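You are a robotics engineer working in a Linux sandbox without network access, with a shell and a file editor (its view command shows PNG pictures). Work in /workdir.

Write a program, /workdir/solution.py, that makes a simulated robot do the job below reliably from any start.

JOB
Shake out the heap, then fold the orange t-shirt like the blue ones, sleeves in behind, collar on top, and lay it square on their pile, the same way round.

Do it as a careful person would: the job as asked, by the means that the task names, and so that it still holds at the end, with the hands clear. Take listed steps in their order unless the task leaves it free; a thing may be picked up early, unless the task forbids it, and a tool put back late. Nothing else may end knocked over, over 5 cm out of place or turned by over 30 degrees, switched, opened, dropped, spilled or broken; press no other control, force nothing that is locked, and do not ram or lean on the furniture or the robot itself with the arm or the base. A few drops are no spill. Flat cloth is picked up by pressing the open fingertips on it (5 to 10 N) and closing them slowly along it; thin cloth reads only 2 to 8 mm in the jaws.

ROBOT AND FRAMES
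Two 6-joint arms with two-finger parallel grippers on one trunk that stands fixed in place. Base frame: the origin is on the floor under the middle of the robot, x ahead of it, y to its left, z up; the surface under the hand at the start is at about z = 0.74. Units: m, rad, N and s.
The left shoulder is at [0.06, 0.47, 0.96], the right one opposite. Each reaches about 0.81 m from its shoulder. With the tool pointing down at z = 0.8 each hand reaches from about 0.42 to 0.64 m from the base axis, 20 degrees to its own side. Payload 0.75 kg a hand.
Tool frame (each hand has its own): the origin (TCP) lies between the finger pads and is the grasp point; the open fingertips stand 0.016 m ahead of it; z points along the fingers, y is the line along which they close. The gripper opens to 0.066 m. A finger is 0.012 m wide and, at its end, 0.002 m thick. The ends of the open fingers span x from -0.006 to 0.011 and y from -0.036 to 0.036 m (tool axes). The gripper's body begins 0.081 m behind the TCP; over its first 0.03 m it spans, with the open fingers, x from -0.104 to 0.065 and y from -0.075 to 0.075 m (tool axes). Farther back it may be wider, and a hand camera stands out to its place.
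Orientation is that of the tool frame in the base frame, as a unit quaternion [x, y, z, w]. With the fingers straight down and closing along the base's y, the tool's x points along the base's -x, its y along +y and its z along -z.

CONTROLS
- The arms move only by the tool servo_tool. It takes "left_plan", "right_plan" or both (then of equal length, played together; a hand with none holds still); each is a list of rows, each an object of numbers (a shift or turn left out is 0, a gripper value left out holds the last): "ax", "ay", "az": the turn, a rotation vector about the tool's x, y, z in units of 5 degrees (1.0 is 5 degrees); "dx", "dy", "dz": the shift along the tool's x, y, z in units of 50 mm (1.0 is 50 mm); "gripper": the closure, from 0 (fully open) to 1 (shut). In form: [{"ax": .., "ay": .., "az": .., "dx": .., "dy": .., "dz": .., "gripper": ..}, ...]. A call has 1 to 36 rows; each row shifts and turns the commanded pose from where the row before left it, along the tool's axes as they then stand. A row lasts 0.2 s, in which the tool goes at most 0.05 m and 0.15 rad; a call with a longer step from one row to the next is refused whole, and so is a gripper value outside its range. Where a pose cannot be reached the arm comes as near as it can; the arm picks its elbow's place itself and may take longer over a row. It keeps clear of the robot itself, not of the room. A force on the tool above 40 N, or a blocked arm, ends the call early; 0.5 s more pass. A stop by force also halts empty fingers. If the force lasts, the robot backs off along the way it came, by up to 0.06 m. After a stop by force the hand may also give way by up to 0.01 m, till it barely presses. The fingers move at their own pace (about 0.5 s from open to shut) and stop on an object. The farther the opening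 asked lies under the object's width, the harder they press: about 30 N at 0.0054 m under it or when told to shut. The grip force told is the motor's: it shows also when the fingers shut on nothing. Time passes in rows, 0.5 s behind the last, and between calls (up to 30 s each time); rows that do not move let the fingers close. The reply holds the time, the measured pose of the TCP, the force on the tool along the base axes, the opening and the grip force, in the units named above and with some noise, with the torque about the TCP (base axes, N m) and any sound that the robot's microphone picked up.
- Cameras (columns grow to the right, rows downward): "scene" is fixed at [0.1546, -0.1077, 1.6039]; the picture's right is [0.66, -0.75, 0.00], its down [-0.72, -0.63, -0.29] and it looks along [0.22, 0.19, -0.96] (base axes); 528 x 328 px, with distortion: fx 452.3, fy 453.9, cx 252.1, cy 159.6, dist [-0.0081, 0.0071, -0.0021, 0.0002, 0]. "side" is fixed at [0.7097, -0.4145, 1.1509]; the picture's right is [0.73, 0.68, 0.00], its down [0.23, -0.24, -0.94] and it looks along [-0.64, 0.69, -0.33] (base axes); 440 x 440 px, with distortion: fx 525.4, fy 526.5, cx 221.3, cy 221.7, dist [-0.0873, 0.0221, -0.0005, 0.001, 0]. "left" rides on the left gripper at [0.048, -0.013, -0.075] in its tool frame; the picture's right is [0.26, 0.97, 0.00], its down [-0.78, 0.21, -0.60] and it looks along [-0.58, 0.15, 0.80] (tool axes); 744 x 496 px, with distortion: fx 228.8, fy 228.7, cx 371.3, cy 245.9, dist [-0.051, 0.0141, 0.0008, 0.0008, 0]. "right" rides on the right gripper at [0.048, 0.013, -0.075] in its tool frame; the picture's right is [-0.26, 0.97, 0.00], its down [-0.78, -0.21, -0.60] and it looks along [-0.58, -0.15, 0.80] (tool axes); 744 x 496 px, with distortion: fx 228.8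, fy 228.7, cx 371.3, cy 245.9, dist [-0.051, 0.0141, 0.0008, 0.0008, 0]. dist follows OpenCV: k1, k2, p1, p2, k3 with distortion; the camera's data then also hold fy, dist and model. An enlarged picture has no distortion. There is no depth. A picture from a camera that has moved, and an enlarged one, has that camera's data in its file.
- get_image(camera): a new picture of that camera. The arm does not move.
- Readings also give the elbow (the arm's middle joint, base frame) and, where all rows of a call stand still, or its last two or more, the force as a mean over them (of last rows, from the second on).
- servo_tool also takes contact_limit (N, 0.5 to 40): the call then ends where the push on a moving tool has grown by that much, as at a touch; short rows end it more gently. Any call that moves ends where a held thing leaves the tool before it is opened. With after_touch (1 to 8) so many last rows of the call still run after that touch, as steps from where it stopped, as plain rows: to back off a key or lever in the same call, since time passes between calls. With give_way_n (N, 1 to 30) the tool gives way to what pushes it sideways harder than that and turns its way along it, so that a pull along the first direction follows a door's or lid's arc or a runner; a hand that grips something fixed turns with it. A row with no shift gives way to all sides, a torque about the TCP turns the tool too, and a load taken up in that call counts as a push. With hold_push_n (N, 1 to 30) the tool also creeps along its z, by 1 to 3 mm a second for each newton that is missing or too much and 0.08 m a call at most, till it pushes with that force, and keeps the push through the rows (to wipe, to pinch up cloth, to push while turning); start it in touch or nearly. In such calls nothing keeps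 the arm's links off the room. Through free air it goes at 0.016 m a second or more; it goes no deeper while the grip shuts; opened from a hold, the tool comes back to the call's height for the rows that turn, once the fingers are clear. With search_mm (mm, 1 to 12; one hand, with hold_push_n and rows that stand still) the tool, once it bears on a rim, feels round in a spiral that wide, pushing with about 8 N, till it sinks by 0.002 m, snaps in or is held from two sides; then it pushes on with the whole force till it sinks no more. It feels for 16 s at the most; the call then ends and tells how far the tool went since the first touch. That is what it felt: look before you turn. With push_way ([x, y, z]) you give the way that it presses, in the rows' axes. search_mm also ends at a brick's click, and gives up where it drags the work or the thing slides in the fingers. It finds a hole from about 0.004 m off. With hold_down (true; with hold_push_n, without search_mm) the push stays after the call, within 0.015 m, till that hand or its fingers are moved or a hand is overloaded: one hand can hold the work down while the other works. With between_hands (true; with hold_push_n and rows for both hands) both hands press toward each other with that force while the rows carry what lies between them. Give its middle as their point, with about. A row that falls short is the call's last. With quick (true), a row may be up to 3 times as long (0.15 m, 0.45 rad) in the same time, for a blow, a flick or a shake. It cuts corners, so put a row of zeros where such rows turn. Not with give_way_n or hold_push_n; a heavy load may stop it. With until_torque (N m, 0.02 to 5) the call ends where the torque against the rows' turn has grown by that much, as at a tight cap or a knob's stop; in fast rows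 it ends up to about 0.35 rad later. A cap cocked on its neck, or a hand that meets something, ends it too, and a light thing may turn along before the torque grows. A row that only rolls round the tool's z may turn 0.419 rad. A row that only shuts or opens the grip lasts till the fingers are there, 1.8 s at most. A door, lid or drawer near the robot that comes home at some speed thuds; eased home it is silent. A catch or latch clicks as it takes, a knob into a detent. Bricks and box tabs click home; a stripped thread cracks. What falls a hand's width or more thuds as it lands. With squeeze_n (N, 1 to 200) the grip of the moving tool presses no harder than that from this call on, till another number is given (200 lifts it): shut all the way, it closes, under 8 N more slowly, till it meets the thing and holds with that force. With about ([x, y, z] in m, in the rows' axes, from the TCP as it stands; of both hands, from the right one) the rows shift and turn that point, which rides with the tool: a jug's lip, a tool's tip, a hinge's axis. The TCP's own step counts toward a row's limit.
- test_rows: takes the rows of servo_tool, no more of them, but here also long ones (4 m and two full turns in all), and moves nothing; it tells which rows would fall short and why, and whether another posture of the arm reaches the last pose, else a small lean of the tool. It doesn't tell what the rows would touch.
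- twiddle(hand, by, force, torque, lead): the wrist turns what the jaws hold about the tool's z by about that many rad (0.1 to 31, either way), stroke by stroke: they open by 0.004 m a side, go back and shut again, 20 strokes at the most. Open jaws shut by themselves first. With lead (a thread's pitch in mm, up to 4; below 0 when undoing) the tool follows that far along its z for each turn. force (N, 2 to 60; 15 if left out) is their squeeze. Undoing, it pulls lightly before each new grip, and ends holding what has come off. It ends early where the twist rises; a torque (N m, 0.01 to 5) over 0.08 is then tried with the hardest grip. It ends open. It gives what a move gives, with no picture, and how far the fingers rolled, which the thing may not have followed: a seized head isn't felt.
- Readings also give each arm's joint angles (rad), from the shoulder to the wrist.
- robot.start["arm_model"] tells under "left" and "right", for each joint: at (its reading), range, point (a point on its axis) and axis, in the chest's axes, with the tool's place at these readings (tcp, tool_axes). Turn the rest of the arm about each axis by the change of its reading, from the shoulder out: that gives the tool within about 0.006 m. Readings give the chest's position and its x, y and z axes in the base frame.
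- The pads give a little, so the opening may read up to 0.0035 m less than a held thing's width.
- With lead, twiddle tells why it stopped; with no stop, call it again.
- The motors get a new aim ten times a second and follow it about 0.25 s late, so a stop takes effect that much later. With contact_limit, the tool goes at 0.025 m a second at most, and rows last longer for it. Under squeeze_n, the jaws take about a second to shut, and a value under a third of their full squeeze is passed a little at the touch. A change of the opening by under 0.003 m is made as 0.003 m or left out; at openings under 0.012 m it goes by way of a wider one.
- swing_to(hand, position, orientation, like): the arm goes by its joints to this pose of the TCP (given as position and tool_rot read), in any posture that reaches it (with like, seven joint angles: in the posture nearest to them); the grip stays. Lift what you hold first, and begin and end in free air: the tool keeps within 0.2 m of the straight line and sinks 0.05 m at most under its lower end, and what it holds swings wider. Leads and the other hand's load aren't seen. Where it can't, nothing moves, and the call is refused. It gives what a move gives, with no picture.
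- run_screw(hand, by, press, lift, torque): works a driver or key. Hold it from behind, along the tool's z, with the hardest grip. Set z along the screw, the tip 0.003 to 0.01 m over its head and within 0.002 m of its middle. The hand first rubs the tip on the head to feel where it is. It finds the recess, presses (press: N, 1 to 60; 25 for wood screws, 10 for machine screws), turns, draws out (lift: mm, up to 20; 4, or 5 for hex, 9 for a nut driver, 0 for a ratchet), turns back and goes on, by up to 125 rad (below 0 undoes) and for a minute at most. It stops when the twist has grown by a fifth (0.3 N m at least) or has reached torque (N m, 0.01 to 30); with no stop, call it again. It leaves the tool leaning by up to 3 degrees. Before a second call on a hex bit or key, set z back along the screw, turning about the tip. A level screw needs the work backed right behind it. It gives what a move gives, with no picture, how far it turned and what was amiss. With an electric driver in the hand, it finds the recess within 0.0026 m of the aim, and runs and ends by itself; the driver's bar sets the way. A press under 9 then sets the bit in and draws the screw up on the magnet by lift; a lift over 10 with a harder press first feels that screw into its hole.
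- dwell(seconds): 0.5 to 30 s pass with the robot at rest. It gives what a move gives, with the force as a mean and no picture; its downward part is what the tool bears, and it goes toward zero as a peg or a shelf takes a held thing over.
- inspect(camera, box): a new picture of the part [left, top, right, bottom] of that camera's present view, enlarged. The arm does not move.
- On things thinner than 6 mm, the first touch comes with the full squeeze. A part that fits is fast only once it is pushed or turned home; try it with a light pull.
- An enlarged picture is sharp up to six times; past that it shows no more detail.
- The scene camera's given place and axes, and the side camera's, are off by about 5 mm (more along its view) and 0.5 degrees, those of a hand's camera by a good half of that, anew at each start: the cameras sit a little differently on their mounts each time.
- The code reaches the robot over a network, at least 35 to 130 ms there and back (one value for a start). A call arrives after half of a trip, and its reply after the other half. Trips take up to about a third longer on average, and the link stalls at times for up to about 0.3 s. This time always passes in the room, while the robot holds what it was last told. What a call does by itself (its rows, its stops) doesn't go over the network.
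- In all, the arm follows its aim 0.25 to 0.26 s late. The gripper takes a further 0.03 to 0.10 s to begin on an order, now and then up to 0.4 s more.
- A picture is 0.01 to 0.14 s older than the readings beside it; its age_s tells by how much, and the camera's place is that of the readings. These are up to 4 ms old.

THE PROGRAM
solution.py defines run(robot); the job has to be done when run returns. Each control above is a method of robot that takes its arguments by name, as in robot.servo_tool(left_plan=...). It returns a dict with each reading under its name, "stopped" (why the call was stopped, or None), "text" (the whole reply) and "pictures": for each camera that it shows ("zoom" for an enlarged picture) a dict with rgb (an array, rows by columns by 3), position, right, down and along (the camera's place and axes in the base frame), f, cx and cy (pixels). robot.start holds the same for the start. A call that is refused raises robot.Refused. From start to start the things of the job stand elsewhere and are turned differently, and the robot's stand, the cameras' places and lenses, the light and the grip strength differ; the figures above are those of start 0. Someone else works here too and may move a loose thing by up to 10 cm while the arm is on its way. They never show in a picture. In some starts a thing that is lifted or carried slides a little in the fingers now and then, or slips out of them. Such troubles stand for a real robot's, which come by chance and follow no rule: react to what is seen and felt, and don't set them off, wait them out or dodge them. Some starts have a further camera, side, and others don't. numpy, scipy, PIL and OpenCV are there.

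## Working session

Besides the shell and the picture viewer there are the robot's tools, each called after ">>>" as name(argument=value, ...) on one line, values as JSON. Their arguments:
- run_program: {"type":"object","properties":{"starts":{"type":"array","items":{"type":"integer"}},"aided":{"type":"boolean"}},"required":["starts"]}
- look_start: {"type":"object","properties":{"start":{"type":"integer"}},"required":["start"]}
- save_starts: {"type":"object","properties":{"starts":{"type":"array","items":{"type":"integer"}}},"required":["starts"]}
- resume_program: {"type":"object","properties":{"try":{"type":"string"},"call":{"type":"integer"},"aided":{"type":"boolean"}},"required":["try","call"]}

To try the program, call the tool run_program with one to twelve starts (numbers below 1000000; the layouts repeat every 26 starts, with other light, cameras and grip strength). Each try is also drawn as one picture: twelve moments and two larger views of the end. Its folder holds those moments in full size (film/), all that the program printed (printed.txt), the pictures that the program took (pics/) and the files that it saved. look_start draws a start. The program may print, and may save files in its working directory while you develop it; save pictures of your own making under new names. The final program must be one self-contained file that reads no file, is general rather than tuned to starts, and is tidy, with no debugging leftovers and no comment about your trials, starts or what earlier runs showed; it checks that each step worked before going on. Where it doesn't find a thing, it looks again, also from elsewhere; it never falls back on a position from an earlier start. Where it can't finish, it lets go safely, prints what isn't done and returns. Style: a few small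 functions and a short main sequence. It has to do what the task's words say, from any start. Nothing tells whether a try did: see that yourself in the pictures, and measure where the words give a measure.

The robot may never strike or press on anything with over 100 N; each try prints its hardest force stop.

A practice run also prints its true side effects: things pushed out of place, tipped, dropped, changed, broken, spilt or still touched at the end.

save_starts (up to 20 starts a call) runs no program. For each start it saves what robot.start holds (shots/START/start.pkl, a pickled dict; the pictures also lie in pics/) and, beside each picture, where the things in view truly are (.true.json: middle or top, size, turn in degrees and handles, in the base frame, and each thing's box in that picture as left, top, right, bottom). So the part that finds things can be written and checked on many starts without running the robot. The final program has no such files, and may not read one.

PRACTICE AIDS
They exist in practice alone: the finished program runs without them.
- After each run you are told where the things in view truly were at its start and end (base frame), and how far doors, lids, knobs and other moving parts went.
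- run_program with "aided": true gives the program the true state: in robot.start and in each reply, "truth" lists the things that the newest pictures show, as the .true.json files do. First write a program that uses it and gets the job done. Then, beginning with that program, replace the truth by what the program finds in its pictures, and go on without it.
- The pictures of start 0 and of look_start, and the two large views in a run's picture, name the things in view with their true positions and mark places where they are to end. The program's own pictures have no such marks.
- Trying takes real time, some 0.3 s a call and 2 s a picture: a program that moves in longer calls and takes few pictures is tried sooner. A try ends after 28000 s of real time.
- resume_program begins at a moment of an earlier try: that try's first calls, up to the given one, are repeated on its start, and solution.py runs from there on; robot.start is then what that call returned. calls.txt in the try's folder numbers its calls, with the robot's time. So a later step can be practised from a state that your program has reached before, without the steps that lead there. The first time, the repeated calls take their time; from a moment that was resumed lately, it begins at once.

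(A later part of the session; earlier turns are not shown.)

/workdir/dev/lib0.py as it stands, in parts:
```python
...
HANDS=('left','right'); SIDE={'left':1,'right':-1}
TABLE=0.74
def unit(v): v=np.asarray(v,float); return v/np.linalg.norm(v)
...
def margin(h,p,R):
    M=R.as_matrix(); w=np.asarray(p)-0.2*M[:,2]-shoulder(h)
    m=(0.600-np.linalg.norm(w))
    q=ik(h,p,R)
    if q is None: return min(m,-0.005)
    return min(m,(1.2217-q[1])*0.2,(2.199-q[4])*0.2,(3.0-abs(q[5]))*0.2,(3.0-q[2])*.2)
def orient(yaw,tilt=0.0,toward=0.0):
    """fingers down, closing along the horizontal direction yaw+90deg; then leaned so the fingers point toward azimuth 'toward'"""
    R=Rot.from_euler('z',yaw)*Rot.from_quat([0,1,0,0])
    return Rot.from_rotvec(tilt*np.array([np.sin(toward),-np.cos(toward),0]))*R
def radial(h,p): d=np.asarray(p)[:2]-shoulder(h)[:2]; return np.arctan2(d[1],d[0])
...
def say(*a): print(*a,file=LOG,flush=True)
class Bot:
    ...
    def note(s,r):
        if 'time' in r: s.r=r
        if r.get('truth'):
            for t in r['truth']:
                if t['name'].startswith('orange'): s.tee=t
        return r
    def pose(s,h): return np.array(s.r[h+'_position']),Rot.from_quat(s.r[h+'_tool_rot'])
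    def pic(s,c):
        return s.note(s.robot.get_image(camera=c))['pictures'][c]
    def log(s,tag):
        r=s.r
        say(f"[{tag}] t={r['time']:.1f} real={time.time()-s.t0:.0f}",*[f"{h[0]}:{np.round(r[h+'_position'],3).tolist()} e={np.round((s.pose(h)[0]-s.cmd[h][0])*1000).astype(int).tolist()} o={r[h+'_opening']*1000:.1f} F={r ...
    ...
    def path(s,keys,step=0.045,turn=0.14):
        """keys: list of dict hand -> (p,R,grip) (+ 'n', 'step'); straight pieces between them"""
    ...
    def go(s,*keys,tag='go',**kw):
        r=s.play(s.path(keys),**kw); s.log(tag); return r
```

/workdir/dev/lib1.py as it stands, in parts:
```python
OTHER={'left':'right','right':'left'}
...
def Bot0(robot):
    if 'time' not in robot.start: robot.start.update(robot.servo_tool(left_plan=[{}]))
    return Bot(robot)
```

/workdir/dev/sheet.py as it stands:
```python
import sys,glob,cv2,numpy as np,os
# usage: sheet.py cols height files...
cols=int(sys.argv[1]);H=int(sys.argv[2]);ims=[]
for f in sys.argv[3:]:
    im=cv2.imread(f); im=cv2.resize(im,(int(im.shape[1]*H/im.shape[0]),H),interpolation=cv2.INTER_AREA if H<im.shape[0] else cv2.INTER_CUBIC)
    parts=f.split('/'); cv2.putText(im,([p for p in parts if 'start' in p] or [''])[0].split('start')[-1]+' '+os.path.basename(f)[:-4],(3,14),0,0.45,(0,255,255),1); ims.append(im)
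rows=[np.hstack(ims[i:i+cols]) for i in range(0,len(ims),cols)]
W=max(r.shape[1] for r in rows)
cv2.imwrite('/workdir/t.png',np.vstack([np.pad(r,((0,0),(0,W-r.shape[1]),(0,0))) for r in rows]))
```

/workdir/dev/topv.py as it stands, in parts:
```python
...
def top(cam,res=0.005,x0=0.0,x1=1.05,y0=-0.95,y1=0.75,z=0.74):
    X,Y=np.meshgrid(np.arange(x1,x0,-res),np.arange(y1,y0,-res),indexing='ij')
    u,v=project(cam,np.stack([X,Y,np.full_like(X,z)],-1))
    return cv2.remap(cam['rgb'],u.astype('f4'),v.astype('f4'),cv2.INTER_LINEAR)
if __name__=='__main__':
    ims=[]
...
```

View /workdir/t.png

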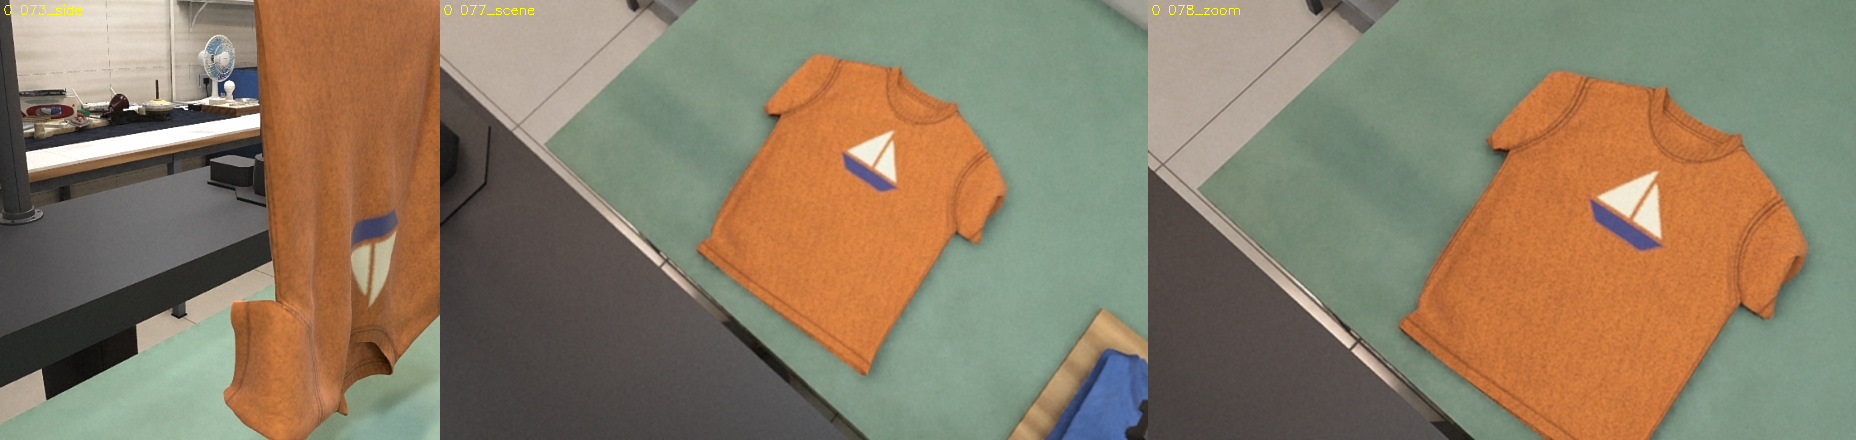

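```bash
cd /workdir; cat > dev/rect.py <<'EOF'
import sys,json,cv2,numpy as np
sys.path.insert(0,'/workdir/dev')
from topv import project,top
def load(f):
    c=json.load(open(f[:-4]+'.json')); c['rgb']=cv2.imread(f)[:,:,::-1].copy(); return c
def grid(a,res,x1,y1):
    a=a[:,:,::-1].copy()
    for k in range(-10,11):
        r=int(round((x1-k*.1)/res)); c=int(round((y1-k*.1)/res))
        cv2.line(a,(0,r),(a.shape[1],r),(90,90,90),1); cv2.line(a,(c,0),(c,a.shape[0]),(90,90,90),1)
        cv2.putText(a,f'{k/10}',(0,r-2),0,.4,(0,255,255)); cv2.putText(a,f'{k/10}',(c+2,12),0,.4,(0,255,255))
    return a
if __name__=='__main__':
    res=float(sys.argv[1]); x0,x1,y0,y1=map(float,sys.argv[2].split(','))
    ims=[grid(top(load(f),res,x0,x1,y0,y1,z=0.745),res,x1,y1) for f in sys.argv[3:]]
    n=max(1,min(len(ims),1900//ims[0].shape[1]))
    while len(ims)%n: ims.append(ims[0]*0)
    cv2.imwrite('/workdir/t.png',np.vstack([np.hstack(ims[i:i+n]) for i in range(0,len(ims),n)]))
EOF
python3 dev/rect.py 0.001 0.15,0.75,-0.3,0.32 runs/008_start0/pics/037_scene.png runs/010_start0/pics/077_scene.png runs/008_start11/pics/037_scene.png
```

```text
(no output)
```

View /workdir/t.png

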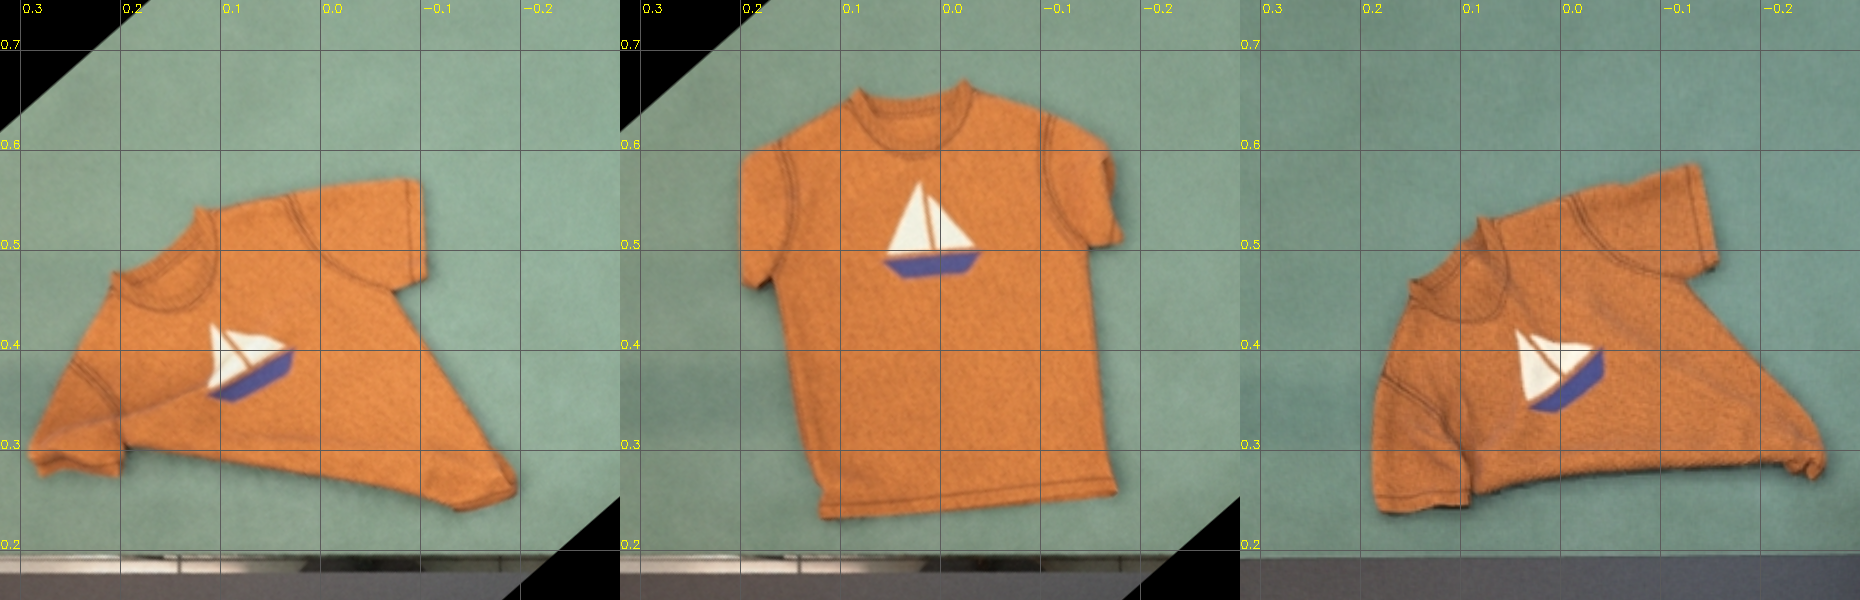

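```bash
cd /workdir; cat > dev/lib2.py <<'EOF'
Z=np.array([0,0,1.0])
def P3(xy,z): return np.array([xy[0],xy[1],z])
def az(v): return np.arctan2(v[1],v[0])
def flat_grip(h,p,close_az,m=0.012,t0=0):
    """orientation whose closing line is level, near azimuth close_az, leaned about that line as little as reach allows"""
    rad=radial(h,p); yaw0=(close_az-np.pi/2-rad*0.6+np.pi/2)%np.pi-np.pi/2+rad*0.6
    best=None
    for dy in np.radians([0,10,-10,20,-20,30,-30,45,-45,60,-60,75,-75]):
        for t in np.radians(np.arange(-30,61,3)):
            R=orient(yaw0+dy,t,yaw0+dy); c=abs(t-np.radians(t0))+abs(dy)*1.0
            if (best is None or c<best[0]) and min(margin(h,p,R),margin(h,p+0.05*Z,R))>m: best=(c,R)
    if best is None: say('UNREACHABLE',h,p); return orient(rad,0.8,rad)
    return best[1]
def pinch2(b,spec,g=0.4,z=TABLE,push=6):
    """spec: hand -> (xy, close_az, tilt)"""
    P={h:P3(v[0],z+0.016) for h,v in spec.items()}
    R={h:flat_grip(h,P[h],v[1],t0=v[2]) for h,v in spec.items()}
    b.go({h:(P[h]+0.07*Z,R[h],g) for h in P},{**{h:(P[h]+0.004*Z,None,None) for h in P},'step':0.03},tag='down')
    rows=[{'gripper':float(v)} for v in (g,g,g,*np.linspace(g,1,6)[1:])]
    b.note(b.robot.servo_tool(**{h+'_plan':rows for h in P},hold_push_n=push)); b.log('shut')
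    say(b.r['text'][-300:] if 0 else {k:v for k,v in b.r.items() if 'push' in k or 'crept' in k})
    b.note(b.robot.servo_tool(**{h+'_plan':[{}] for h in P})); b.log('still')
    for h in P: b.cmd[h]=b.pose(h)
def near_R(h,p,R,m=0.012):
    """R, leaned outward as far as reach needs"""
    a=radial(h,p)
    for t in np.radians(np.arange(0,100,2)):
        Q=Rot.from_rotvec(t*np.array([np.sin(a),-np.cos(a),0]))*R
        if margin(h,p,Q)>m: return Q
    say('UNREACHABLE',h,p); return Q
def key(pts,Rs,**kw): return {**{h:(pts[h],near_R(h,pts[h],Rs[h]),None) for h in pts},**kw}
def let_go(b,hs,g=0.45,out=None):
    b.go({**{h:(None,None,g) for h in hs},'n':2},{**{h:(b.cmd[h][0]+0.07*Z+(out[h] if out else 0),near_R(h,b.cmd[h][0]+0.07*Z,b.cmd[h][1]),None) for h in hs},'step':0.03},tag='open')
def clear(b):
    b.go({h:(np.array([0.30,0.45*SIDE[h],1.08]),orient(0),0.4) for h in HANDS},tag='clear'); b.pic('scene'); say(b.tee)
def side_lay(b,sleeve,yc,x_end=0.25):
    """hands hold a hem corner and the sleeve tip of one side"""
    s=SIDE[sleeve]; hem=OTHER[sleeve]
    D={h:orient(-0.3*SIDE[h]) for h in HANDS}
    def pts(x,z,w,skew): return {sleeve:np.array([x-skew/2,yc+s*w,z]),hem:np.array([x+skew/2,yc-s*w,z])}
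    b.go(key({h:b.cmd[h][0]+0.08*Z for h in HANDS},{h:b.cmd[h][1] for h in HANDS}),key(pts(0.5,1.25,0.13,0),D),tag='hang')
    for w in np.arange(0.142,0.2,0.012):
        b.go({h:(p,None,None) for h,p in pts(0.5,1.25,w,0).items()},tag='spread')
        gap=b.pose('left')[0][1]-b.pose('right')[0][1]
        if 2*w-gap>0.017: break
    w=gap/2*0.96; sk=gap*0.28
    b.pic('side'); say(b.tee)
    b.go(key(pts(0.68,1.22,w,sk),D),key(pts(0.62,1.08,w,sk),D),key(pts(0.42,0.84,w,sk),D),key(pts(x_end+sk/2,0.785,w,sk),D),tag='lay')
def fold_arc(b,ends,lift=0.8,turn=0.0,n=8,zend=TABLE+0.03):
    S={h:b.cmd[h] for h in ends}; keys=[]
    for i in range(1,n+1):
        t=i/n; pts={};Rs={}
        for h,e in ends.items():
            p0,R0=S[h]; d=P3(e,zend)-p0; L=np.linalg.norm(d[:2])
            pts[h]=p0+d*(1-np.cos(np.pi*t))/2+Z*lift*L/2*np.sin(np.pi*t)
            a=az(d); Rs[h]=Rot.from_rotvec(-turn*t*np.array([np.sin(a),-np.cos(a),0]))*R0
        keys.append(key(pts,Rs))
    b.go(*keys,tag='fold')
EOF
cat > dev/e6.py <<'EOF'
def take_side(b,kh,ks,hemhand):
    oc=np.array(b.tee['own_corners']); c=np.array(b.tee['centre']); sl=OTHER[hemhand]
    v=unit((oc[ks]-oc[kh])[:2]); n=np.array([-v[1],v[0]]); n*=np.sign(n@(c-oc[kh])[:2])
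    pinch2(b,{hemhand:(oc[kh][:2]+0.02*v+0.015*n,az(v),0),sl:(oc[ks][:2]-0.012*v+0.02*n,az(v),0)})
def run(robot):
    b=Bot0(robot)
    oc=np.array(b.tee['own_corners']); c=np.array(b.tee['centre'])
    pinch2(b,{'left':(oc[1][:2]+0.025*unit((c-oc[1])[:2]),0.5,0)})
    b.go(key({'left':np.array([0.33,0.08,0.80])},{'left':orient(-0.3)}),tag='pull')
    b.pic('scene'); oc=np.array(b.tee['own_corners']); c=np.array(b.tee['centre'])
    pinch2(b,{'right':(oc[2][:2]+0.02*unit((c-oc[2])[:2]),az(c-oc[2])+np.pi/2,0)})
    side_lay(b,'right',-0.03); let_go(b,HANDS); clear(b)
    take_side(b,0,3,'left')
    side_lay(b,'right',-0.03); b.pic('scene'); say(b.tee)
EOF
./mk dev/lib0.py dev/lib1.py dev/lib2.py dev/e6.py
cat > show <<'EOF'
#!/bin/bash
# show N : log and last N pictures of the newest run
cd /workdir; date; D=$(ls -d runs/* | tail -1); echo $D $(tail -1 $D/calls.txt); grep -v "'name'" $D/log.txt | sed -E 's/ F=\[[^]]*\]//g; s/ real=[0-9]+//' | cut -c1-200
python3 dev/sheet.py ${2:-3} ${3:-400} $(ls $D/pics/*.png | tail -$1)
EOF
chmod +x show
```

```text
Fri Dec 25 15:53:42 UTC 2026
```

>>> resume_program(try="runs/008_start0", call=30, aided=true)

```text
start 0: the program ran to its end; ended at 107 s after 25 calls; force stops 0; side effects: try tee is still touched; picture: runs/011_start0/film.png
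truly, at the start (base frame, m): orange t-shirt middle [0.346, -0.042, 0.774], its own corners (two of the hem, then the upper outer ends) [[0.277, -0.037, 0.742], [0.333, -0.042, 0.741], [0.367, -0.138, 0.741], [0.293, 0.044, 0.745]], the middle of its top edge [0.437, -0.055, 0.742], 21% lying open
truly, at the end (base frame, m): orange t-shirt middle [0.403, -0.078, 0.747], its own corners (two of the hem, then the upper outer ends) [[0.335, 0.102, 0.757], [0.525, 0.134, 0.772], [0.578, -0.134, 0.741], [0.269, -0.178, 0.759]], the middle of its top edge [0.393, -0.266, 0.742], 81% lying open; folded blue t-shirt middle [0.423, -0.504, 0.758], turned -91.0 degrees; pile board middle [0.418, -0.503, 0.744], turned -90.0 degrees; folded blue t-shirt middle [0.413, -0.508, 0.779], turned -89.0 degrees
```

```bash
/workdir/show 5
```

```text
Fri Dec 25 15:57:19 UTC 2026
runs/011_start0 55 106.8 s get_image
[down] t=61.0 l:[0.295, -0.181, 0.763] e=[14, 3, 3] o=39.8 r:[0.326, -0.4, 1.046] e=[1, 0, 1] o=39.8  
[shut] t=63.9 l:[0.297, -0.188, 0.761] e=[17, -5, 1] o=2.3 r:[0.326, -0.4, 1.046] e=[1, 0, 1] o=39.8  
{}
[still] t=64.7 l:[0.297, -0.188, 0.761] e=[17, -5, 1] o=2.3 r:[0.327, -0.4, 1.046] e=[1, 0, 1] o=39.8  
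[pull] t=66.8 l:[0.328, 0.084, 0.783] e=[-2, 4, -17] o=2.3 r:[0.327, -0.4, 1.047] e=[1, 0, 1] o=39.8  
[down] t=70.0 l:[0.327, 0.085, 0.784] e=[-3, 5, -16] o=2.3 r:[0.504, -0.089, 0.767] e=[12, -4, 7] o=39.8  
[shut] t=73.2 l:[0.327, 0.085, 0.784] e=[-3, 5, -16] o=2.3 r:[0.505, -0.088, 0.756] e=[13, -2, -4] o=2.3  
{}
[still] t=73.9 l:[0.327, 0.085, 0.784] e=[-3, 5, -16] o=2.3 r:[0.505, -0.088, 0.756] e=[13, -2, -4] o=2.3  
[hang] t=77.4 l:[0.5, 0.1, 1.235] e=[0, 0, -15] o=2.3 r:[0.5, -0.154, 1.233] e=[0, 6, -17] o=2.3  
[spread] t=78.2 l:[0.504, 0.107, 1.227] e=[4, -5, -23] o=2.3 r:[0.502, -0.163, 1.234] e=[2, 9, -16] o=2.3  
[spread] t=79.0 l:[0.504, 0.118, 1.229] e=[4, -6, -21] o=2.3 r:[0.501, -0.174, 1.234] e=[1, 11, -16] o=2.3  
[spread] t=79.7 l:[0.501, 0.126, 1.229] e=[1, -10, -21] o=2.3 r:[0.499, -0.182, 1.234] e=[-1, 14, -16] o=2.3  
UNREACHABLE left [0.723176 0.118032 1.22    ]
[lay] t=84.9 l:[0.333, 0.117, 0.772] e=[-4, -1, -13] o=2.7 r:[0.249, -0.176, 0.778] e=[-1, 3, -7] o=2.3  
[open] t=86.7 l:[0.331, 0.124, 0.835] e=[-5, 6, -20] o=36.7 r:[0.244, -0.183, 0.841] e=[-6, -5, -14] o=36.3  
[clear] t=89.2 l:[0.297, 0.45, 1.067] e=[-3, 0, -13] o=39.8 r:[0.295, -0.448, 1.07] e=[-5, 2, -10] o=39.4  
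[down] t=93.2 l:[0.498, 0.169, 0.759] e=[0, 4, -1] o=39.4 r:[0.639, -0.102, 0.765] e=[1, 0, 5] o=39.0  
[shut] t=96.9 l:[0.5, 0.166, 0.758] e=[2, 1, -2] o=3.5 r:[0.637, -0.096, 0.765] e=[0, 6, 5] o=3.5  
{}
[still] t=97.7 l:[0.5, 0.166, 0.758] e=[2, 1, -2] o=3.5 r:[0.637, -0.096, 0.765] e=[0, 6, 5] o=3.5  
[hang] t=100.8 l:[0.501, 0.098, 1.236] e=[1, -2, -14] o=3.1 r:[0.509, -0.156, 1.226] e=[9, 4, -24] o=3.5  
[spread] t=101.5 l:[0.503, 0.103, 1.227] e=[3, -9, -23] o=3.1 r:[0.508, -0.163, 1.23] e=[8, 9, -20] o=3.5  
UNREACHABLE left [0.717226 0.097632 1.22    ]
[lay] t=106.8 l:[0.322, 0.103, 0.768] e=[-3, 5, -17] o=3.1 r:[0.25, -0.163, 0.775] e=[0, -6, -10] o=3.5  
```

View /workdir/t.png

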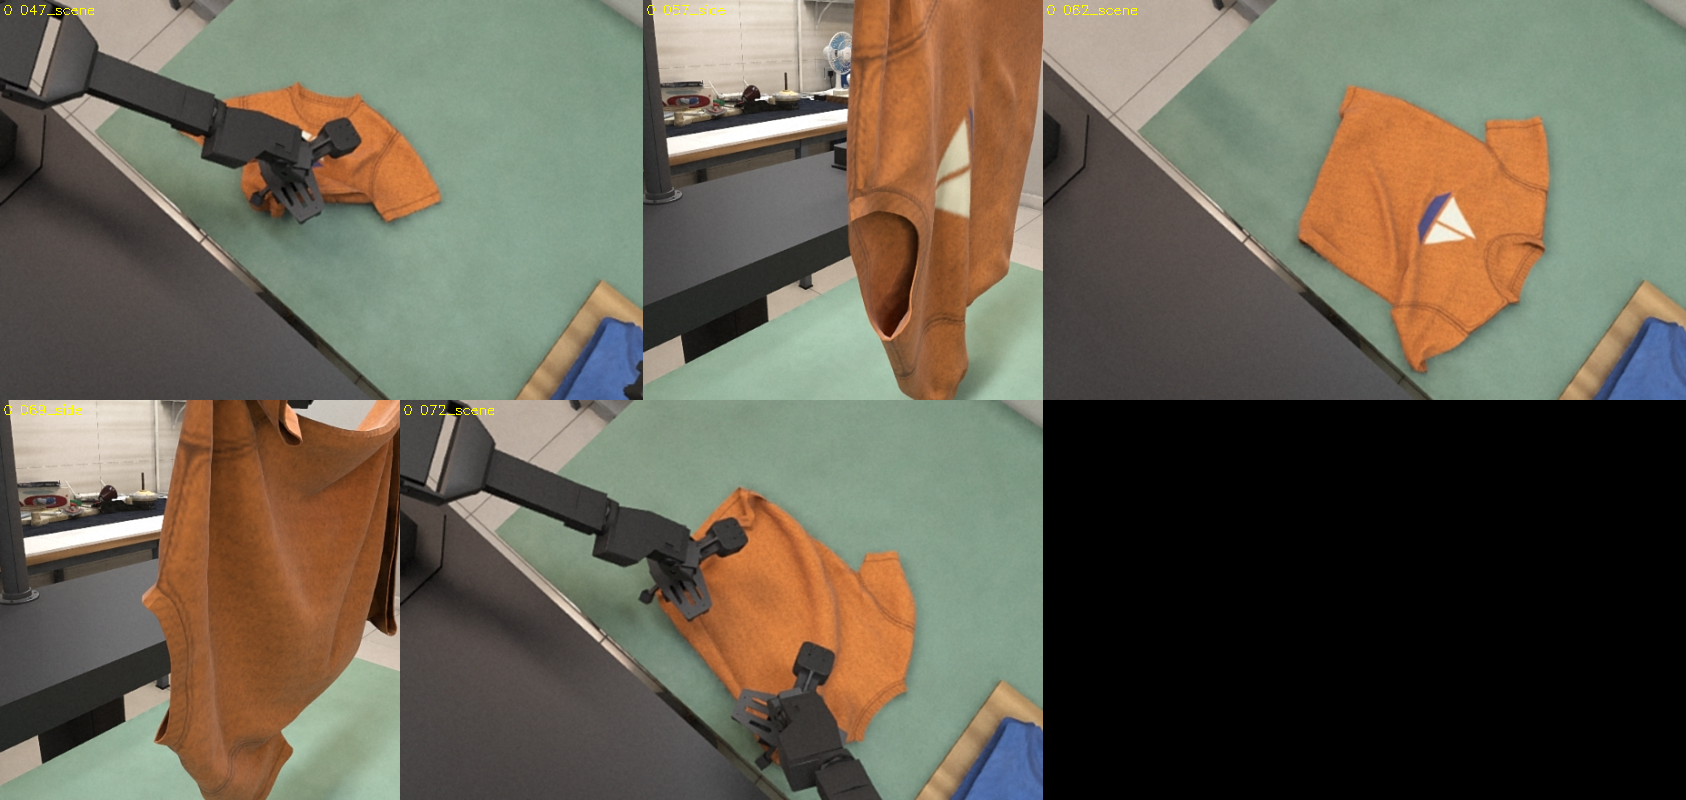

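```bash
cd /workdir; tail -1 runs/010_start0/calls.txt; python3 - <<'EOF'
s=open('dev/lib2.py').read()
a=s.index("    rows=[{'gripper':float(v)}"); e=s.index("def near_R")
s=s[:a]+'''    rows=[{'gripper':float(v)} for v in (g,g,g,*np.linspace(g,1,6)[1:])]
    if push:
        b.note(b.robot.servo_tool(**{h+'_plan':rows for h in P},hold_push_n=push)); b.log('shut')
        say([l for l in b.r['text'].split('\\n') if not l.startswith(('left_','right_','chest'))])
    else:
        b.go({**{h:(P[h]-0.005*Z,None,g) for h in P},'n':2},*[{h:(P[h]-0.005*Z,None,v) for h in P} for v in np.linspace(g,1,6)[1:]],tag='shut')
'''+s[e:]
s+='''
def hem_lay(b,x_hem=0.24,yc=0.0):
    D={h:orient(-0.3*SIDE[h]) for h in HANDS}
    def pts(x,z,w): return {h:np.array([x,yc+SIDE[h]*w,z]) for h in HANDS}
    b.go(key(pts(0.48,1.22,0.12),D),tag='hang')
    for w in np.arange(0.135,0.2,0.012):
        b.go({h:(p,None,None) for h,p in pts(0.48,1.22,w).items()},tag='spread')
        gap=b.pose('left')[0][1]-b.pose('right')[0][1]
        if 2*w-gap>0.02: break
    w=gap/2-0.004
    b.go(key(pts(0.68,1.20,w),D),key(pts(0.64,1.08,w),D),key(pts(0.42,0.84,w),D),key(pts(x_hem,0.77,w),D),tag='lay')
'''
open('dev/lib2.py','w').write(s)
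EOF
cat > dev/e7.py <<'EOF'
def run(robot):
    b=Bot0(robot)
    oc=np.array(b.tee['own_corners'])
    pinch2(b,{'right':(oc[0][:2]+[0.018,-0.018],0.0,0)},push=6)
    b.go(key({'right':b.cmd['right'][0]+0.06*Z},{'right':b.cmd['right'][1]}),key({'right':np.array([0.38,-0.05,0.93])},{'right':orient(0.6)}),key({'right':np.array([0.48,-0.2,0.87])},{'right':orient(0.3)}),tag='carry')
    b.pic('scene'); say(b.tee); oc=np.array(b.tee['own_corners'])
    pinch2(b,{'left':(oc[1][:2]+[0.018,0.015],0.0,0)},push=0)
    b.go(key({'left':b.cmd['left'][0]+0.08*Z,'right':np.array([0.5,-0.2,0.95])},{h:b.cmd[h][1] for h in HANDS}))
    hem_lay(b,0.25); let_go(b,HANDS); clear(b)
EOF
./mk dev/lib0.py dev/lib1.py dev/lib2.py dev/e7.py
```

```text
59 109.0 s inspect
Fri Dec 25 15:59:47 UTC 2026
```

>>> resume_program(try="runs/010_start0", call=59, aided=true)

```text
start 0: the program ran to its end; ended at 148 s after 18 calls; force stops 0; side effects: none; picture: runs/012_start0/film.png
truly, at the start (base frame, m): orange t-shirt middle [0.346, -0.042, 0.774], its own corners (two of the hem, then the upper outer ends) [[0.277, -0.037, 0.742], [0.333, -0.042, 0.741], [0.367, -0.138, 0.741], [0.293, 0.044, 0.745]], the middle of its top edge [0.437, -0.055, 0.742], 21% lying open
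truly, at the end (base frame, m): orange t-shirt middle [0.466, -0.199, 0.756], its own corners (two of the hem, then the upper outer ends) [[0.297, -0.17, 0.764], [0.415, -0.258, 0.742], [0.495, -0.236, 0.742], [0.547, -0.294, 0.749]], the middle of its top edge [0.616, -0.219, 0.75], 29% lying open; folded blue t-shirt middle [0.413, -0.508, 0.779], turned -89.0 degrees; folded blue t-shirt middle [0.423, -0.504, 0.758], turned -91.0 degrees; pile board middle [0.418, -0.503, 0.744], turned -90.0 degrees
```

```bash
/workdir/show 2
```

```text
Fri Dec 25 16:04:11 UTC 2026
runs/012_start0 77 147.6 s get_image
[down] t=112.8 l:[0.326, 0.401, 1.047] e=[0, 0, 1] o=39.8 r:[0.266, 0.094, 0.764] e=[14, -2, 4] o=39.4  
[shut] t=115.3 l:[0.326, 0.401, 1.048] e=[0, 0, 1] o=39.8 r:[0.267, 0.097, 0.756] e=[15, 1, -4] o=3.1  
['time: 115.3', "right joints allow a turn about the tool's z of: [3.316, -2.618]"]
[carry] t=118.7 l:[0.327, 0.401, 1.048] e=[1, 0, 1] o=39.8 r:[0.489, -0.201, 0.865] e=[9, -1, -5] o=2.7  
[down] t=122.7 l:[0.303, -0.183, 0.764] e=[12, 3, 4] o=39.8 r:[0.488, -0.201, 0.863] e=[8, -1, -7] o=2.7  
STOP stopped in row 6 (left hand): the held thing left the tool; the commanded pose is now the measured one {}
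[shut] t=130.1 l:[0.307, -0.188, 0.764] e=[0, 0, 0] o=5.1 r:[0.487, -0.202, 0.862] e=[7, -2, -7] o=2.7 stopped in row 6 (left hand): the held thing left the tool; the commanded pose is now the measure
[go] t=131.0 l:[0.306, -0.187, 0.833] e=[-1, 1, -11] o=8.2 r:[0.503, -0.198, 0.938] e=[3, 2, -12] o=2.7  
[hang] t=134.0 l:[0.476, 0.123, 1.221] e=[-4, 3, 1] o=7.8 r:[0.485, -0.118, 1.198] e=[5, 2, -22] o=2.7  
[spread] t=134.7 l:[0.481, 0.136, 1.214] e=[1, 1, -6] o=7.8 r:[0.484, -0.13, 1.206] e=[4, 5, -14] o=2.7  
[spread] t=135.5 l:[0.482, 0.148, 1.215] e=[2, 1, -5] o=7.8 r:[0.483, -0.142, 1.205] e=[3, 5, -15] o=2.7  
[spread] t=136.2 l:[0.481, 0.16, 1.215] e=[1, 1, -5] o=7.8 r:[0.483, -0.154, 1.206] e=[3, 5, -14] o=2.7  
[spread] t=137.2 l:[0.48, 0.172, 1.215] e=[0, 1, -5] o=7.8 r:[0.483, -0.166, 1.206] e=[3, 5, -14] o=2.7  
[spread] t=137.9 l:[0.481, 0.185, 1.215] e=[1, 2, -5] o=7.8 r:[0.484, -0.178, 1.208] e=[4, 6, -12] o=2.7  
[spread] t=138.7 l:[0.481, 0.197, 1.215] e=[1, 2, -5] o=7.8 r:[0.484, -0.19, 1.207] e=[4, 5, -13] o=2.7  
[lay] t=143.6 l:[0.251, 0.188, 0.771] e=[1, -2, 1] o=7.8 r:[0.27, -0.189, 0.763] e=[20, 1, -7] o=2.7  
[open] t=145.4 l:[0.248, 0.193, 0.837] e=[-2, 3, -3] o=35.9 r:[0.259, -0.196, 0.824] e=[9, -7, -17] o=35.9  
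[clear] t=147.5 l:[0.295, 0.451, 1.073] e=[-5, 1, -7] o=39.8 r:[0.3, -0.449, 1.067] e=[0, 1, -13] o=39.8  
```

View /workdir/t.png

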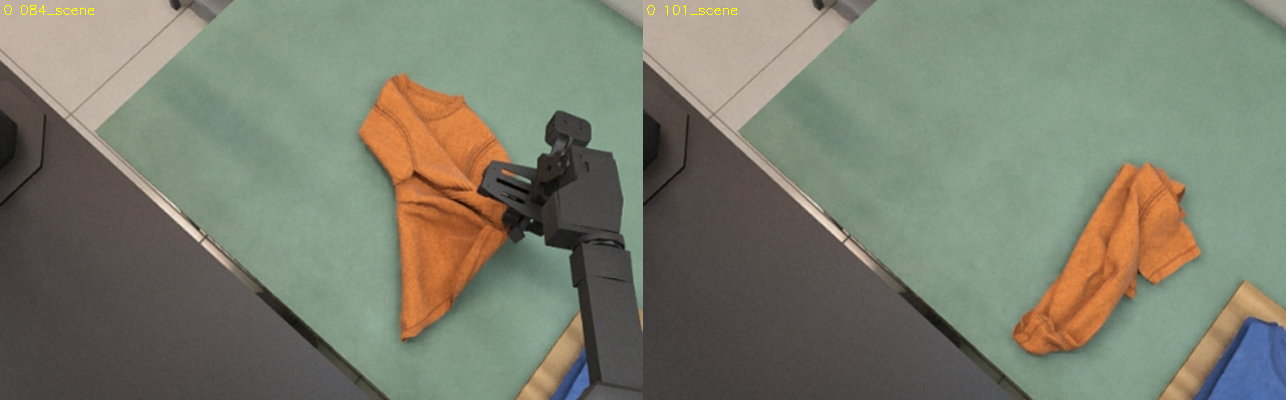

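```bash
cd /workdir; cat > dev/lib3.py <<'EOF'
def settle(b,P,tol=0.003,z=True,tries=2,tag='settle'):
    """shift the command until the measured place is P"""
    for i in range(tries):
        E={h:(P[h]-b.pose(h)[0])*[1,1,z] for h in P}
        if max(np.linalg.norm(e) for e in E.values())<tol: break
        b.go({h:(b.cmd[h][0]+np.clip(E[h],-.025,.025),None,None) for h in P},tag=tag)
def tip_drop(R): 
    M=R.as_matrix(); return max(-(M@np.array([x,0,0.016]))[2] for x in(-0.006,0.011))
def shut(b,hs,g0=0.4):
    rows=[{'gripper':float(v),'dz':0.002*(-1)**i} for i,v in enumerate(np.linspace(g0,1,6)[1:])]
    r=b.note(b.robot.servo_tool(**{h+'_plan':rows for h in hs})); b.log('shut')
    if r['stopped'] or max(r[h+'_opening'] for h in hs)>0.006:
        if r['stopped']:
            for h in hs: b.cmd[h]=b.pose(h)
        b.note(b.robot.servo_tool(**{h+'_plan':[{'gripper':1.0}] for h in hs})); b.log('shut2')
def pinch2(b,spec,g=0.4,z=TABLE,press=0.009):
    R={h:flat_grip(h,P3(v[0],z+0.016),v[1],t0=v[2]) for h,v in spec.items()}
    P={h:P3(v[0],z+tip_drop(R[h]))-R[h].apply([0,0,0.016])*[1,1,0] for h,v in spec.items()}
    b.go({h:(P[h]+0.07*Z,R[h],g) for h in P},{**{h:(P[h]+0.018*Z,None,None) for h in P},'step':0.03},tag='hover')
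    E={h:(P[h]-b.pose(h)[0])*[1,1,0] for h in P}
    b.go({**{h:(P[h]+E[h]-press*Z,None,None) for h in P},'n':2},tag='press')
    say({h:np.round((b.pose(h)[0]-P[h])*1000) for h in P},{h:np.round(np.degrees(np.arccos(-R[h].as_matrix()[2,2]))) for h in P})
    shut(b,list(P),g)
def spread(b,pts,w0,w1,step=0.014):
    for w in np.arange(w0,w1,step):
        b.go({h:(p,None,None) for h,p in pts(w).items()},tag='spread')
        gap=np.linalg.norm(b.pose('left')[0]-b.pose('right')[0])
        if 2*w-gap>0.02: break
    return gap
EOF
cat > dev/e8.py <<'EOF'
def run(robot):
    b=Bot0(robot)
    pinch2(b,{'right':((0.545,0.03),1.3,0),'left':((0.385,0.237),0.5,0)})
    D={h:orient(-0.3*SIDE[h]) for h in HANDS}
    def pts(x,z,w): return {h:np.array([x,SIDE[h]*w,z]) for h in HANDS}
    b.go(key({h:b.cmd[h][0]+0.08*Z for h in HANDS},{h:b.cmd[h][1] for h in HANDS}),key(pts(0.40,1.2,0.115),D),tag='hang')
    w=spread(b,lambda w:pts(0.40,1.2,w),0.13,0.2)/2-0.004
    b.pic('side')
    b.go(key(pts(0.22,1.16,w),D),key(pts(0.24,1.08,w),D),key(pts(0.46,0.85,w),D),key(pts(0.62,0.775,w),D),tag='lay')
    let_go(b,HANDS); clear(b)
EOF
./mk dev/lib[0-3].py dev/e8.py
```

```text
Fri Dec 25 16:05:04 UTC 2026
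```

>>> resume_program(try="runs/008_start0", call=30, aided=true)

```text
start 0: the program ran to its end; ended at 79 s after 12 calls; force stops 0; side effects: none; picture: runs/013_start0/film.png
truly, at the start (base frame, m): orange t-shirt middle [0.346, -0.042, 0.774], its own corners (two of the hem, then the upper outer ends) [[0.277, -0.037, 0.742], [0.333, -0.042, 0.741], [0.367, -0.138, 0.741], [0.293, 0.044, 0.745]], the middle of its top edge [0.437, -0.055, 0.742], 21% lying open
truly, at the end (base frame, m): orange t-shirt middle [0.476, 0.008, 0.744], its own corners (two of the hem, then the upper outer ends) [[0.27, 0.154, 0.75], [0.237, -0.141, 0.748], [0.566, -0.228, 0.742], [0.539, 0.167, 0.753]], the middle of its top edge [0.667, 0.005, 0.743], 92% lying open; folded blue t-shirt middle [0.413, -0.508, 0.779], turned -89.0 degrees; folded blue t-shirt middle [0.423, -0.504, 0.758], turned -91.0 degrees; pile board middle [0.418, -0.503, 0.744], turned -90.0 degrees
```

```bash
/workdir/show 2
```

```text
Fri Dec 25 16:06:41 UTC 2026
runs/013_start0 42 78.6 s get_image
[hover] t=60.4 l:[0.395, 0.24, 0.78] e=[10, 3, 6] o=39.8 r:[0.543, 0.018, 0.776] e=[7, -8, -1] o=39.8  
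[press] t=61.3 l:[0.39, 0.238, 0.759] e=[16, 3, 12] o=39.8 r:[0.547, 0.025, 0.766] e=[18, -8, 15] o=39.4  
{'right': array([11., -0.,  6.]), 'left': array([5., 1., 3.])} {'right': np.float64(39.0), 'left': np.float64(0.0)}
[shut] t=64.0 l:[0.389, 0.234, 0.758] e=[14, 0, 11] o=2.7 r:[0.545, 0.032, 0.765] e=[15, -1, 15] o=2.0  
[hang] t=67.0 l:[0.404, 0.116, 1.198] e=[4, 2, -2] o=2.7 r:[0.405, -0.112, 1.195] e=[5, 3, -5] o=2.0  
[spread] t=67.7 l:[0.405, 0.125, 1.193] e=[5, -5, -7] o=2.7 r:[0.407, -0.125, 1.196] e=[7, 5, -4] o=2.0  
[spread] t=68.5 l:[0.404, 0.138, 1.193] e=[4, -7, -7] o=2.7 r:[0.406, -0.137, 1.196] e=[6, 7, -4] o=2.0  
[spread] t=69.3 l:[0.401, 0.146, 1.193] e=[1, -12, -7] o=2.7 r:[0.403, -0.146, 1.197] e=[3, 12, -3] o=2.0  
[lay] t=73.8 l:[0.621, 0.14, 0.774] e=[1, -2, -1] o=2.7 r:[0.621, -0.14, 0.772] e=[1, 2, -3] o=2.0  
[open] t=75.6 l:[0.626, 0.149, 0.829] e=[6, 7, -16] o=36.7 r:[0.625, -0.146, 0.83] e=[5, -4, -15] o=35.9  
[clear] t=78.5 l:[0.304, 0.448, 1.083] e=[4, -2, 3] o=39.8 r:[0.305, -0.448, 1.084] e=[5, 3, 4] o=39.8  
```

View /workdir/t.png

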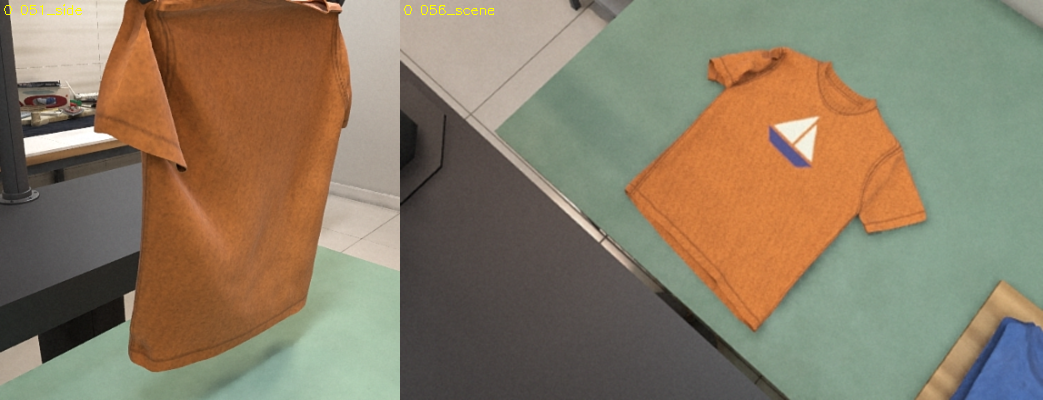

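```bash
cd /workdir; cat > dev/lib4.py <<'EOF'
def shirt_frame(b):
    oc=np.array(b.tee['own_corners'])[:,:2]; o=(oc[0]+oc[1])/2; n=np.array(b.tee['neck'])[:2]
    v=unit(n-o); u=np.array([-v[1],v[0]]); return o,u,v
def up_out(b,hs,g=0.5):
    b.go({**{h:(None,None,g) for h in hs},'n':1},tag='open')
    keys={}
    for h in hs:
        p,R=b.cmd[h]; q=p+0.07*Z-0.03*R.apply(Z); keys[h]=(q,near_R(h,q,R),None)
    b.go({**keys,'step':0.03},tag='up')
def zoom(b,x0=0.2,x1=0.7,y0=-0.27,y1=0.27):
    c=b.robot.start['pictures']['scene'] if 0 else b.pic('scene')
    P=np.array([[x,y,TABLE] for x in(x0,x1) for y in(y0,y1)])-c['position']; z=P@c['along']
    u=c['f']*(P@c['right'])/z+c['cx']; v=c['f']*(P@c['down'])/z+c['cy']
    b.robot.inspect(camera='scene',box=[int(max(0,u.min())),int(max(0,v.min())),int(min(528,u.max())),int(min(328,v.max()))])
def clear(b):
    b.go({h:(np.array([0.30,0.42*SIDE[h],1.0]),orient(0),0.4) for h in HANDS},tag='clear'); b.pic('scene'); say(b.tee)
EOF
cat > dev/e9.py <<'EOF'
def run(robot):
    b=Bot0(robot); o,u,v=shirt_frame(b); oc=np.array(b.tee['own_corners'])[:,:2]
    W=0.092
    for own,kh,sl in(('right',1,np.array([0.552,-0.205])),('left',0,np.array([0.535,0.185]))):
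        s=SIDE[own]; oth=OTHER[own]
        hem=oc[kh]+0.025*v-s*0.013*u
        pinch2(b,{own:(sl,az(v),0),oth:(hem,az(v),0)})
        mir=lambda p: p+2*(s*W-(p-o)@u)*u
        fold_arc(b,{own:mir(sl),oth:mir(hem)},lift=0.85,zend=TABLE+0.03)
        b.pic('scene')
        up_out(b,HANDS); clear(b)
    oc=np.array(b.tee['own_corners'])[:,:2]
    P={h:o+0.02*v+SIDE[h]*0.07*u for h in HANDS}
    say(P)
EOF
./mk dev/lib[0-4].py dev/e9.py
```

```text
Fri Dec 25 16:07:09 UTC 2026
```

>>> resume_program(try="runs/013_start0", call=42, aided=true)

```text
start 0: the program ran to its end; ended at 118 s after 18 calls; force stops 0; side effects: none; picture: runs/014_start0/film.png
truly, at the start (base frame, m): orange t-shirt middle [0.346, -0.042, 0.774], its own corners (two of the hem, then the upper outer ends) [[0.277, -0.037, 0.742], [0.333, -0.042, 0.741], [0.367, -0.138, 0.741], [0.293, 0.044, 0.745]], the middle of its top edge [0.437, -0.055, 0.742], 21% lying open
truly, at the end (base frame, m): orange t-shirt middle [0.449, 0.004, 0.751], its own corners (two of the hem, then the upper outer ends) [[0.27, 0.084, 0.75], [0.237, -0.064, 0.75], [0.552, 0.012, 0.75], [0.524, -0.013, 0.77]], the middle of its top edge [0.635, 0.004, 0.742], 41% lying open; folded blue t-shirt middle [0.413, -0.508, 0.779], turned -89.0 degrees; folded blue t-shirt middle [0.423, -0.504, 0.758], turned -91.0 degrees; pile board middle [0.418, -0.503, 0.744], turned -90.0 degrees
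```

```bash
/workdir/show 4 2
```

```text
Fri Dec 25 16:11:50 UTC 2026
runs/014_start0 60 118.2 s get_image
[hover] t=82.3 l:[0.263, -0.116, 0.767] e=[1, 8, -9] o=39.8 r:[0.551, -0.212, 0.772] e=[-1, -7, -2] o=39.8  
[press] t=83.3 l:[0.269, -0.132, 0.761] e=[7, 0, 12] o=39.8 r:[0.557, -0.207, 0.758] e=[4, -9, 11] o=39.4  
{'right': array([ 5., -2.,  2.]), 'left': array([ 7., -8.,  3.])} {'right': np.float64(0.0), 'left': np.float64(15.0)}
[shut] t=90.2 l:[0.264, -0.135, 0.761] e=[3, -3, 11] o=5.1 r:[0.56, -0.204, 0.757] e=[7, -6, 10] o=5.1  
[fold] t=93.0 l:[0.26, -0.041, 0.764] e=[-2, 2, -6] o=2.0 r:[0.553, 0.025, 0.769] e=[0, -6, -1] o=3.1  
[open] t=94.0 l:[0.264, -0.04, 0.765] e=[2, 3, -5] o=32.8 r:[0.556, 0.026, 0.772] e=[4, -6, 2] o=32.8  
[up] t=95.4 l:[0.258, -0.028, 0.847] e=[-4, 8, -22] o=33.1 r:[0.54, 0.011, 0.842] e=[0, -7, -21] o=33.1  
[clear] t=98.3 l:[0.297, 0.421, 0.994] e=[-3, 1, -6] o=40.2 r:[0.301, -0.422, 1.0] e=[1, -2, 0] o=39.4  
[hover] t=101.9 l:[0.534, 0.19, 0.772] e=[-1, 5, -3] o=40.2 r:[0.295, 0.124, 0.766] e=[0, -11, -11] o=39.4  
[press] t=103.4 l:[0.541, 0.185, 0.758] e=[5, 4, 11] o=39.4 r:[0.302, 0.142, 0.759] e=[8, -3, 9] o=39.0  
{'left': array([ 6., -0.,  2.]), 'right': array([7., 7., 0.])} {'left': np.float64(0.0), 'right': np.float64(24.0)}
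[shut] t=106.2 l:[0.542, 0.182, 0.758] e=[6, 2, 11] o=3.9 r:[0.302, 0.143, 0.759] e=[7, -2, 9] o=3.5  
[fold] t=108.3 l:[0.535, 0.015, 0.77] e=[0, 5, 0] o=3.9 r:[0.294, 0.05, 0.762] e=[0, -6, -8] o=3.5  
[open] t=113.9 l:[0.538, 0.013, 0.773] e=[4, 3, 3] o=32.4 r:[0.294, 0.049, 0.762] e=[-1, -7, -8] o=33.1  
[up] t=115.2 l:[0.526, 0.025, 0.842] e=[0, 8, -26] o=32.8 r:[0.29, 0.038, 0.849] e=[-4, -6, -19] o=33.5  
[clear] t=118.2 l:[0.301, 0.42, 0.997] e=[1, 0, -3] o=39.8 r:[0.295, -0.422, 0.993] e=[-5, -2, -7] o=39.4  
{'left': array([0.2737538 , 0.07642699]), 'right': array([ 0.27324594, -0.06357209])}
```

View /workdir/t.png

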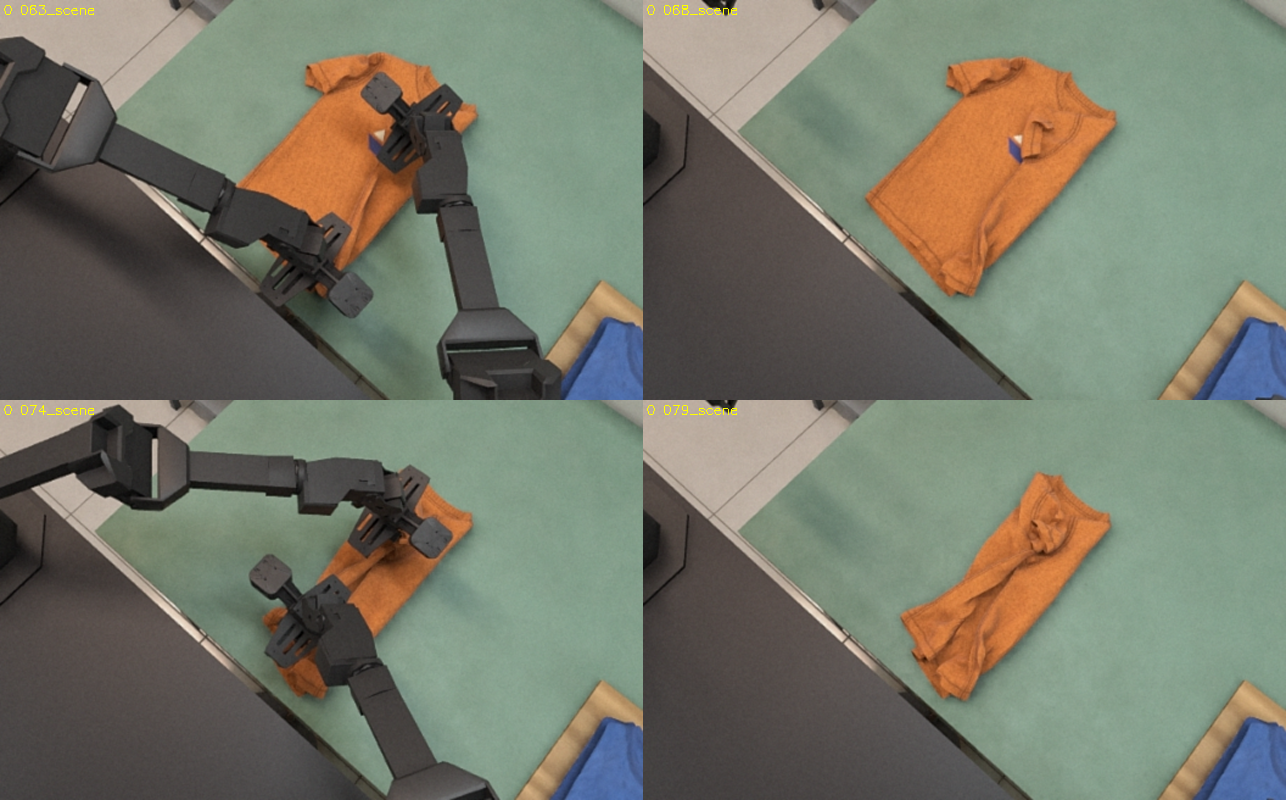

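```bash
cd /workdir; python3 dev/rect.py 0.0009 0.19,0.72,-0.26,0.26 runs/013_start0/pics/056_scene.png runs/014_start0/pics/068_scene.png runs/014_start0/pics/079_scene.png
```

```text
(no output)
```

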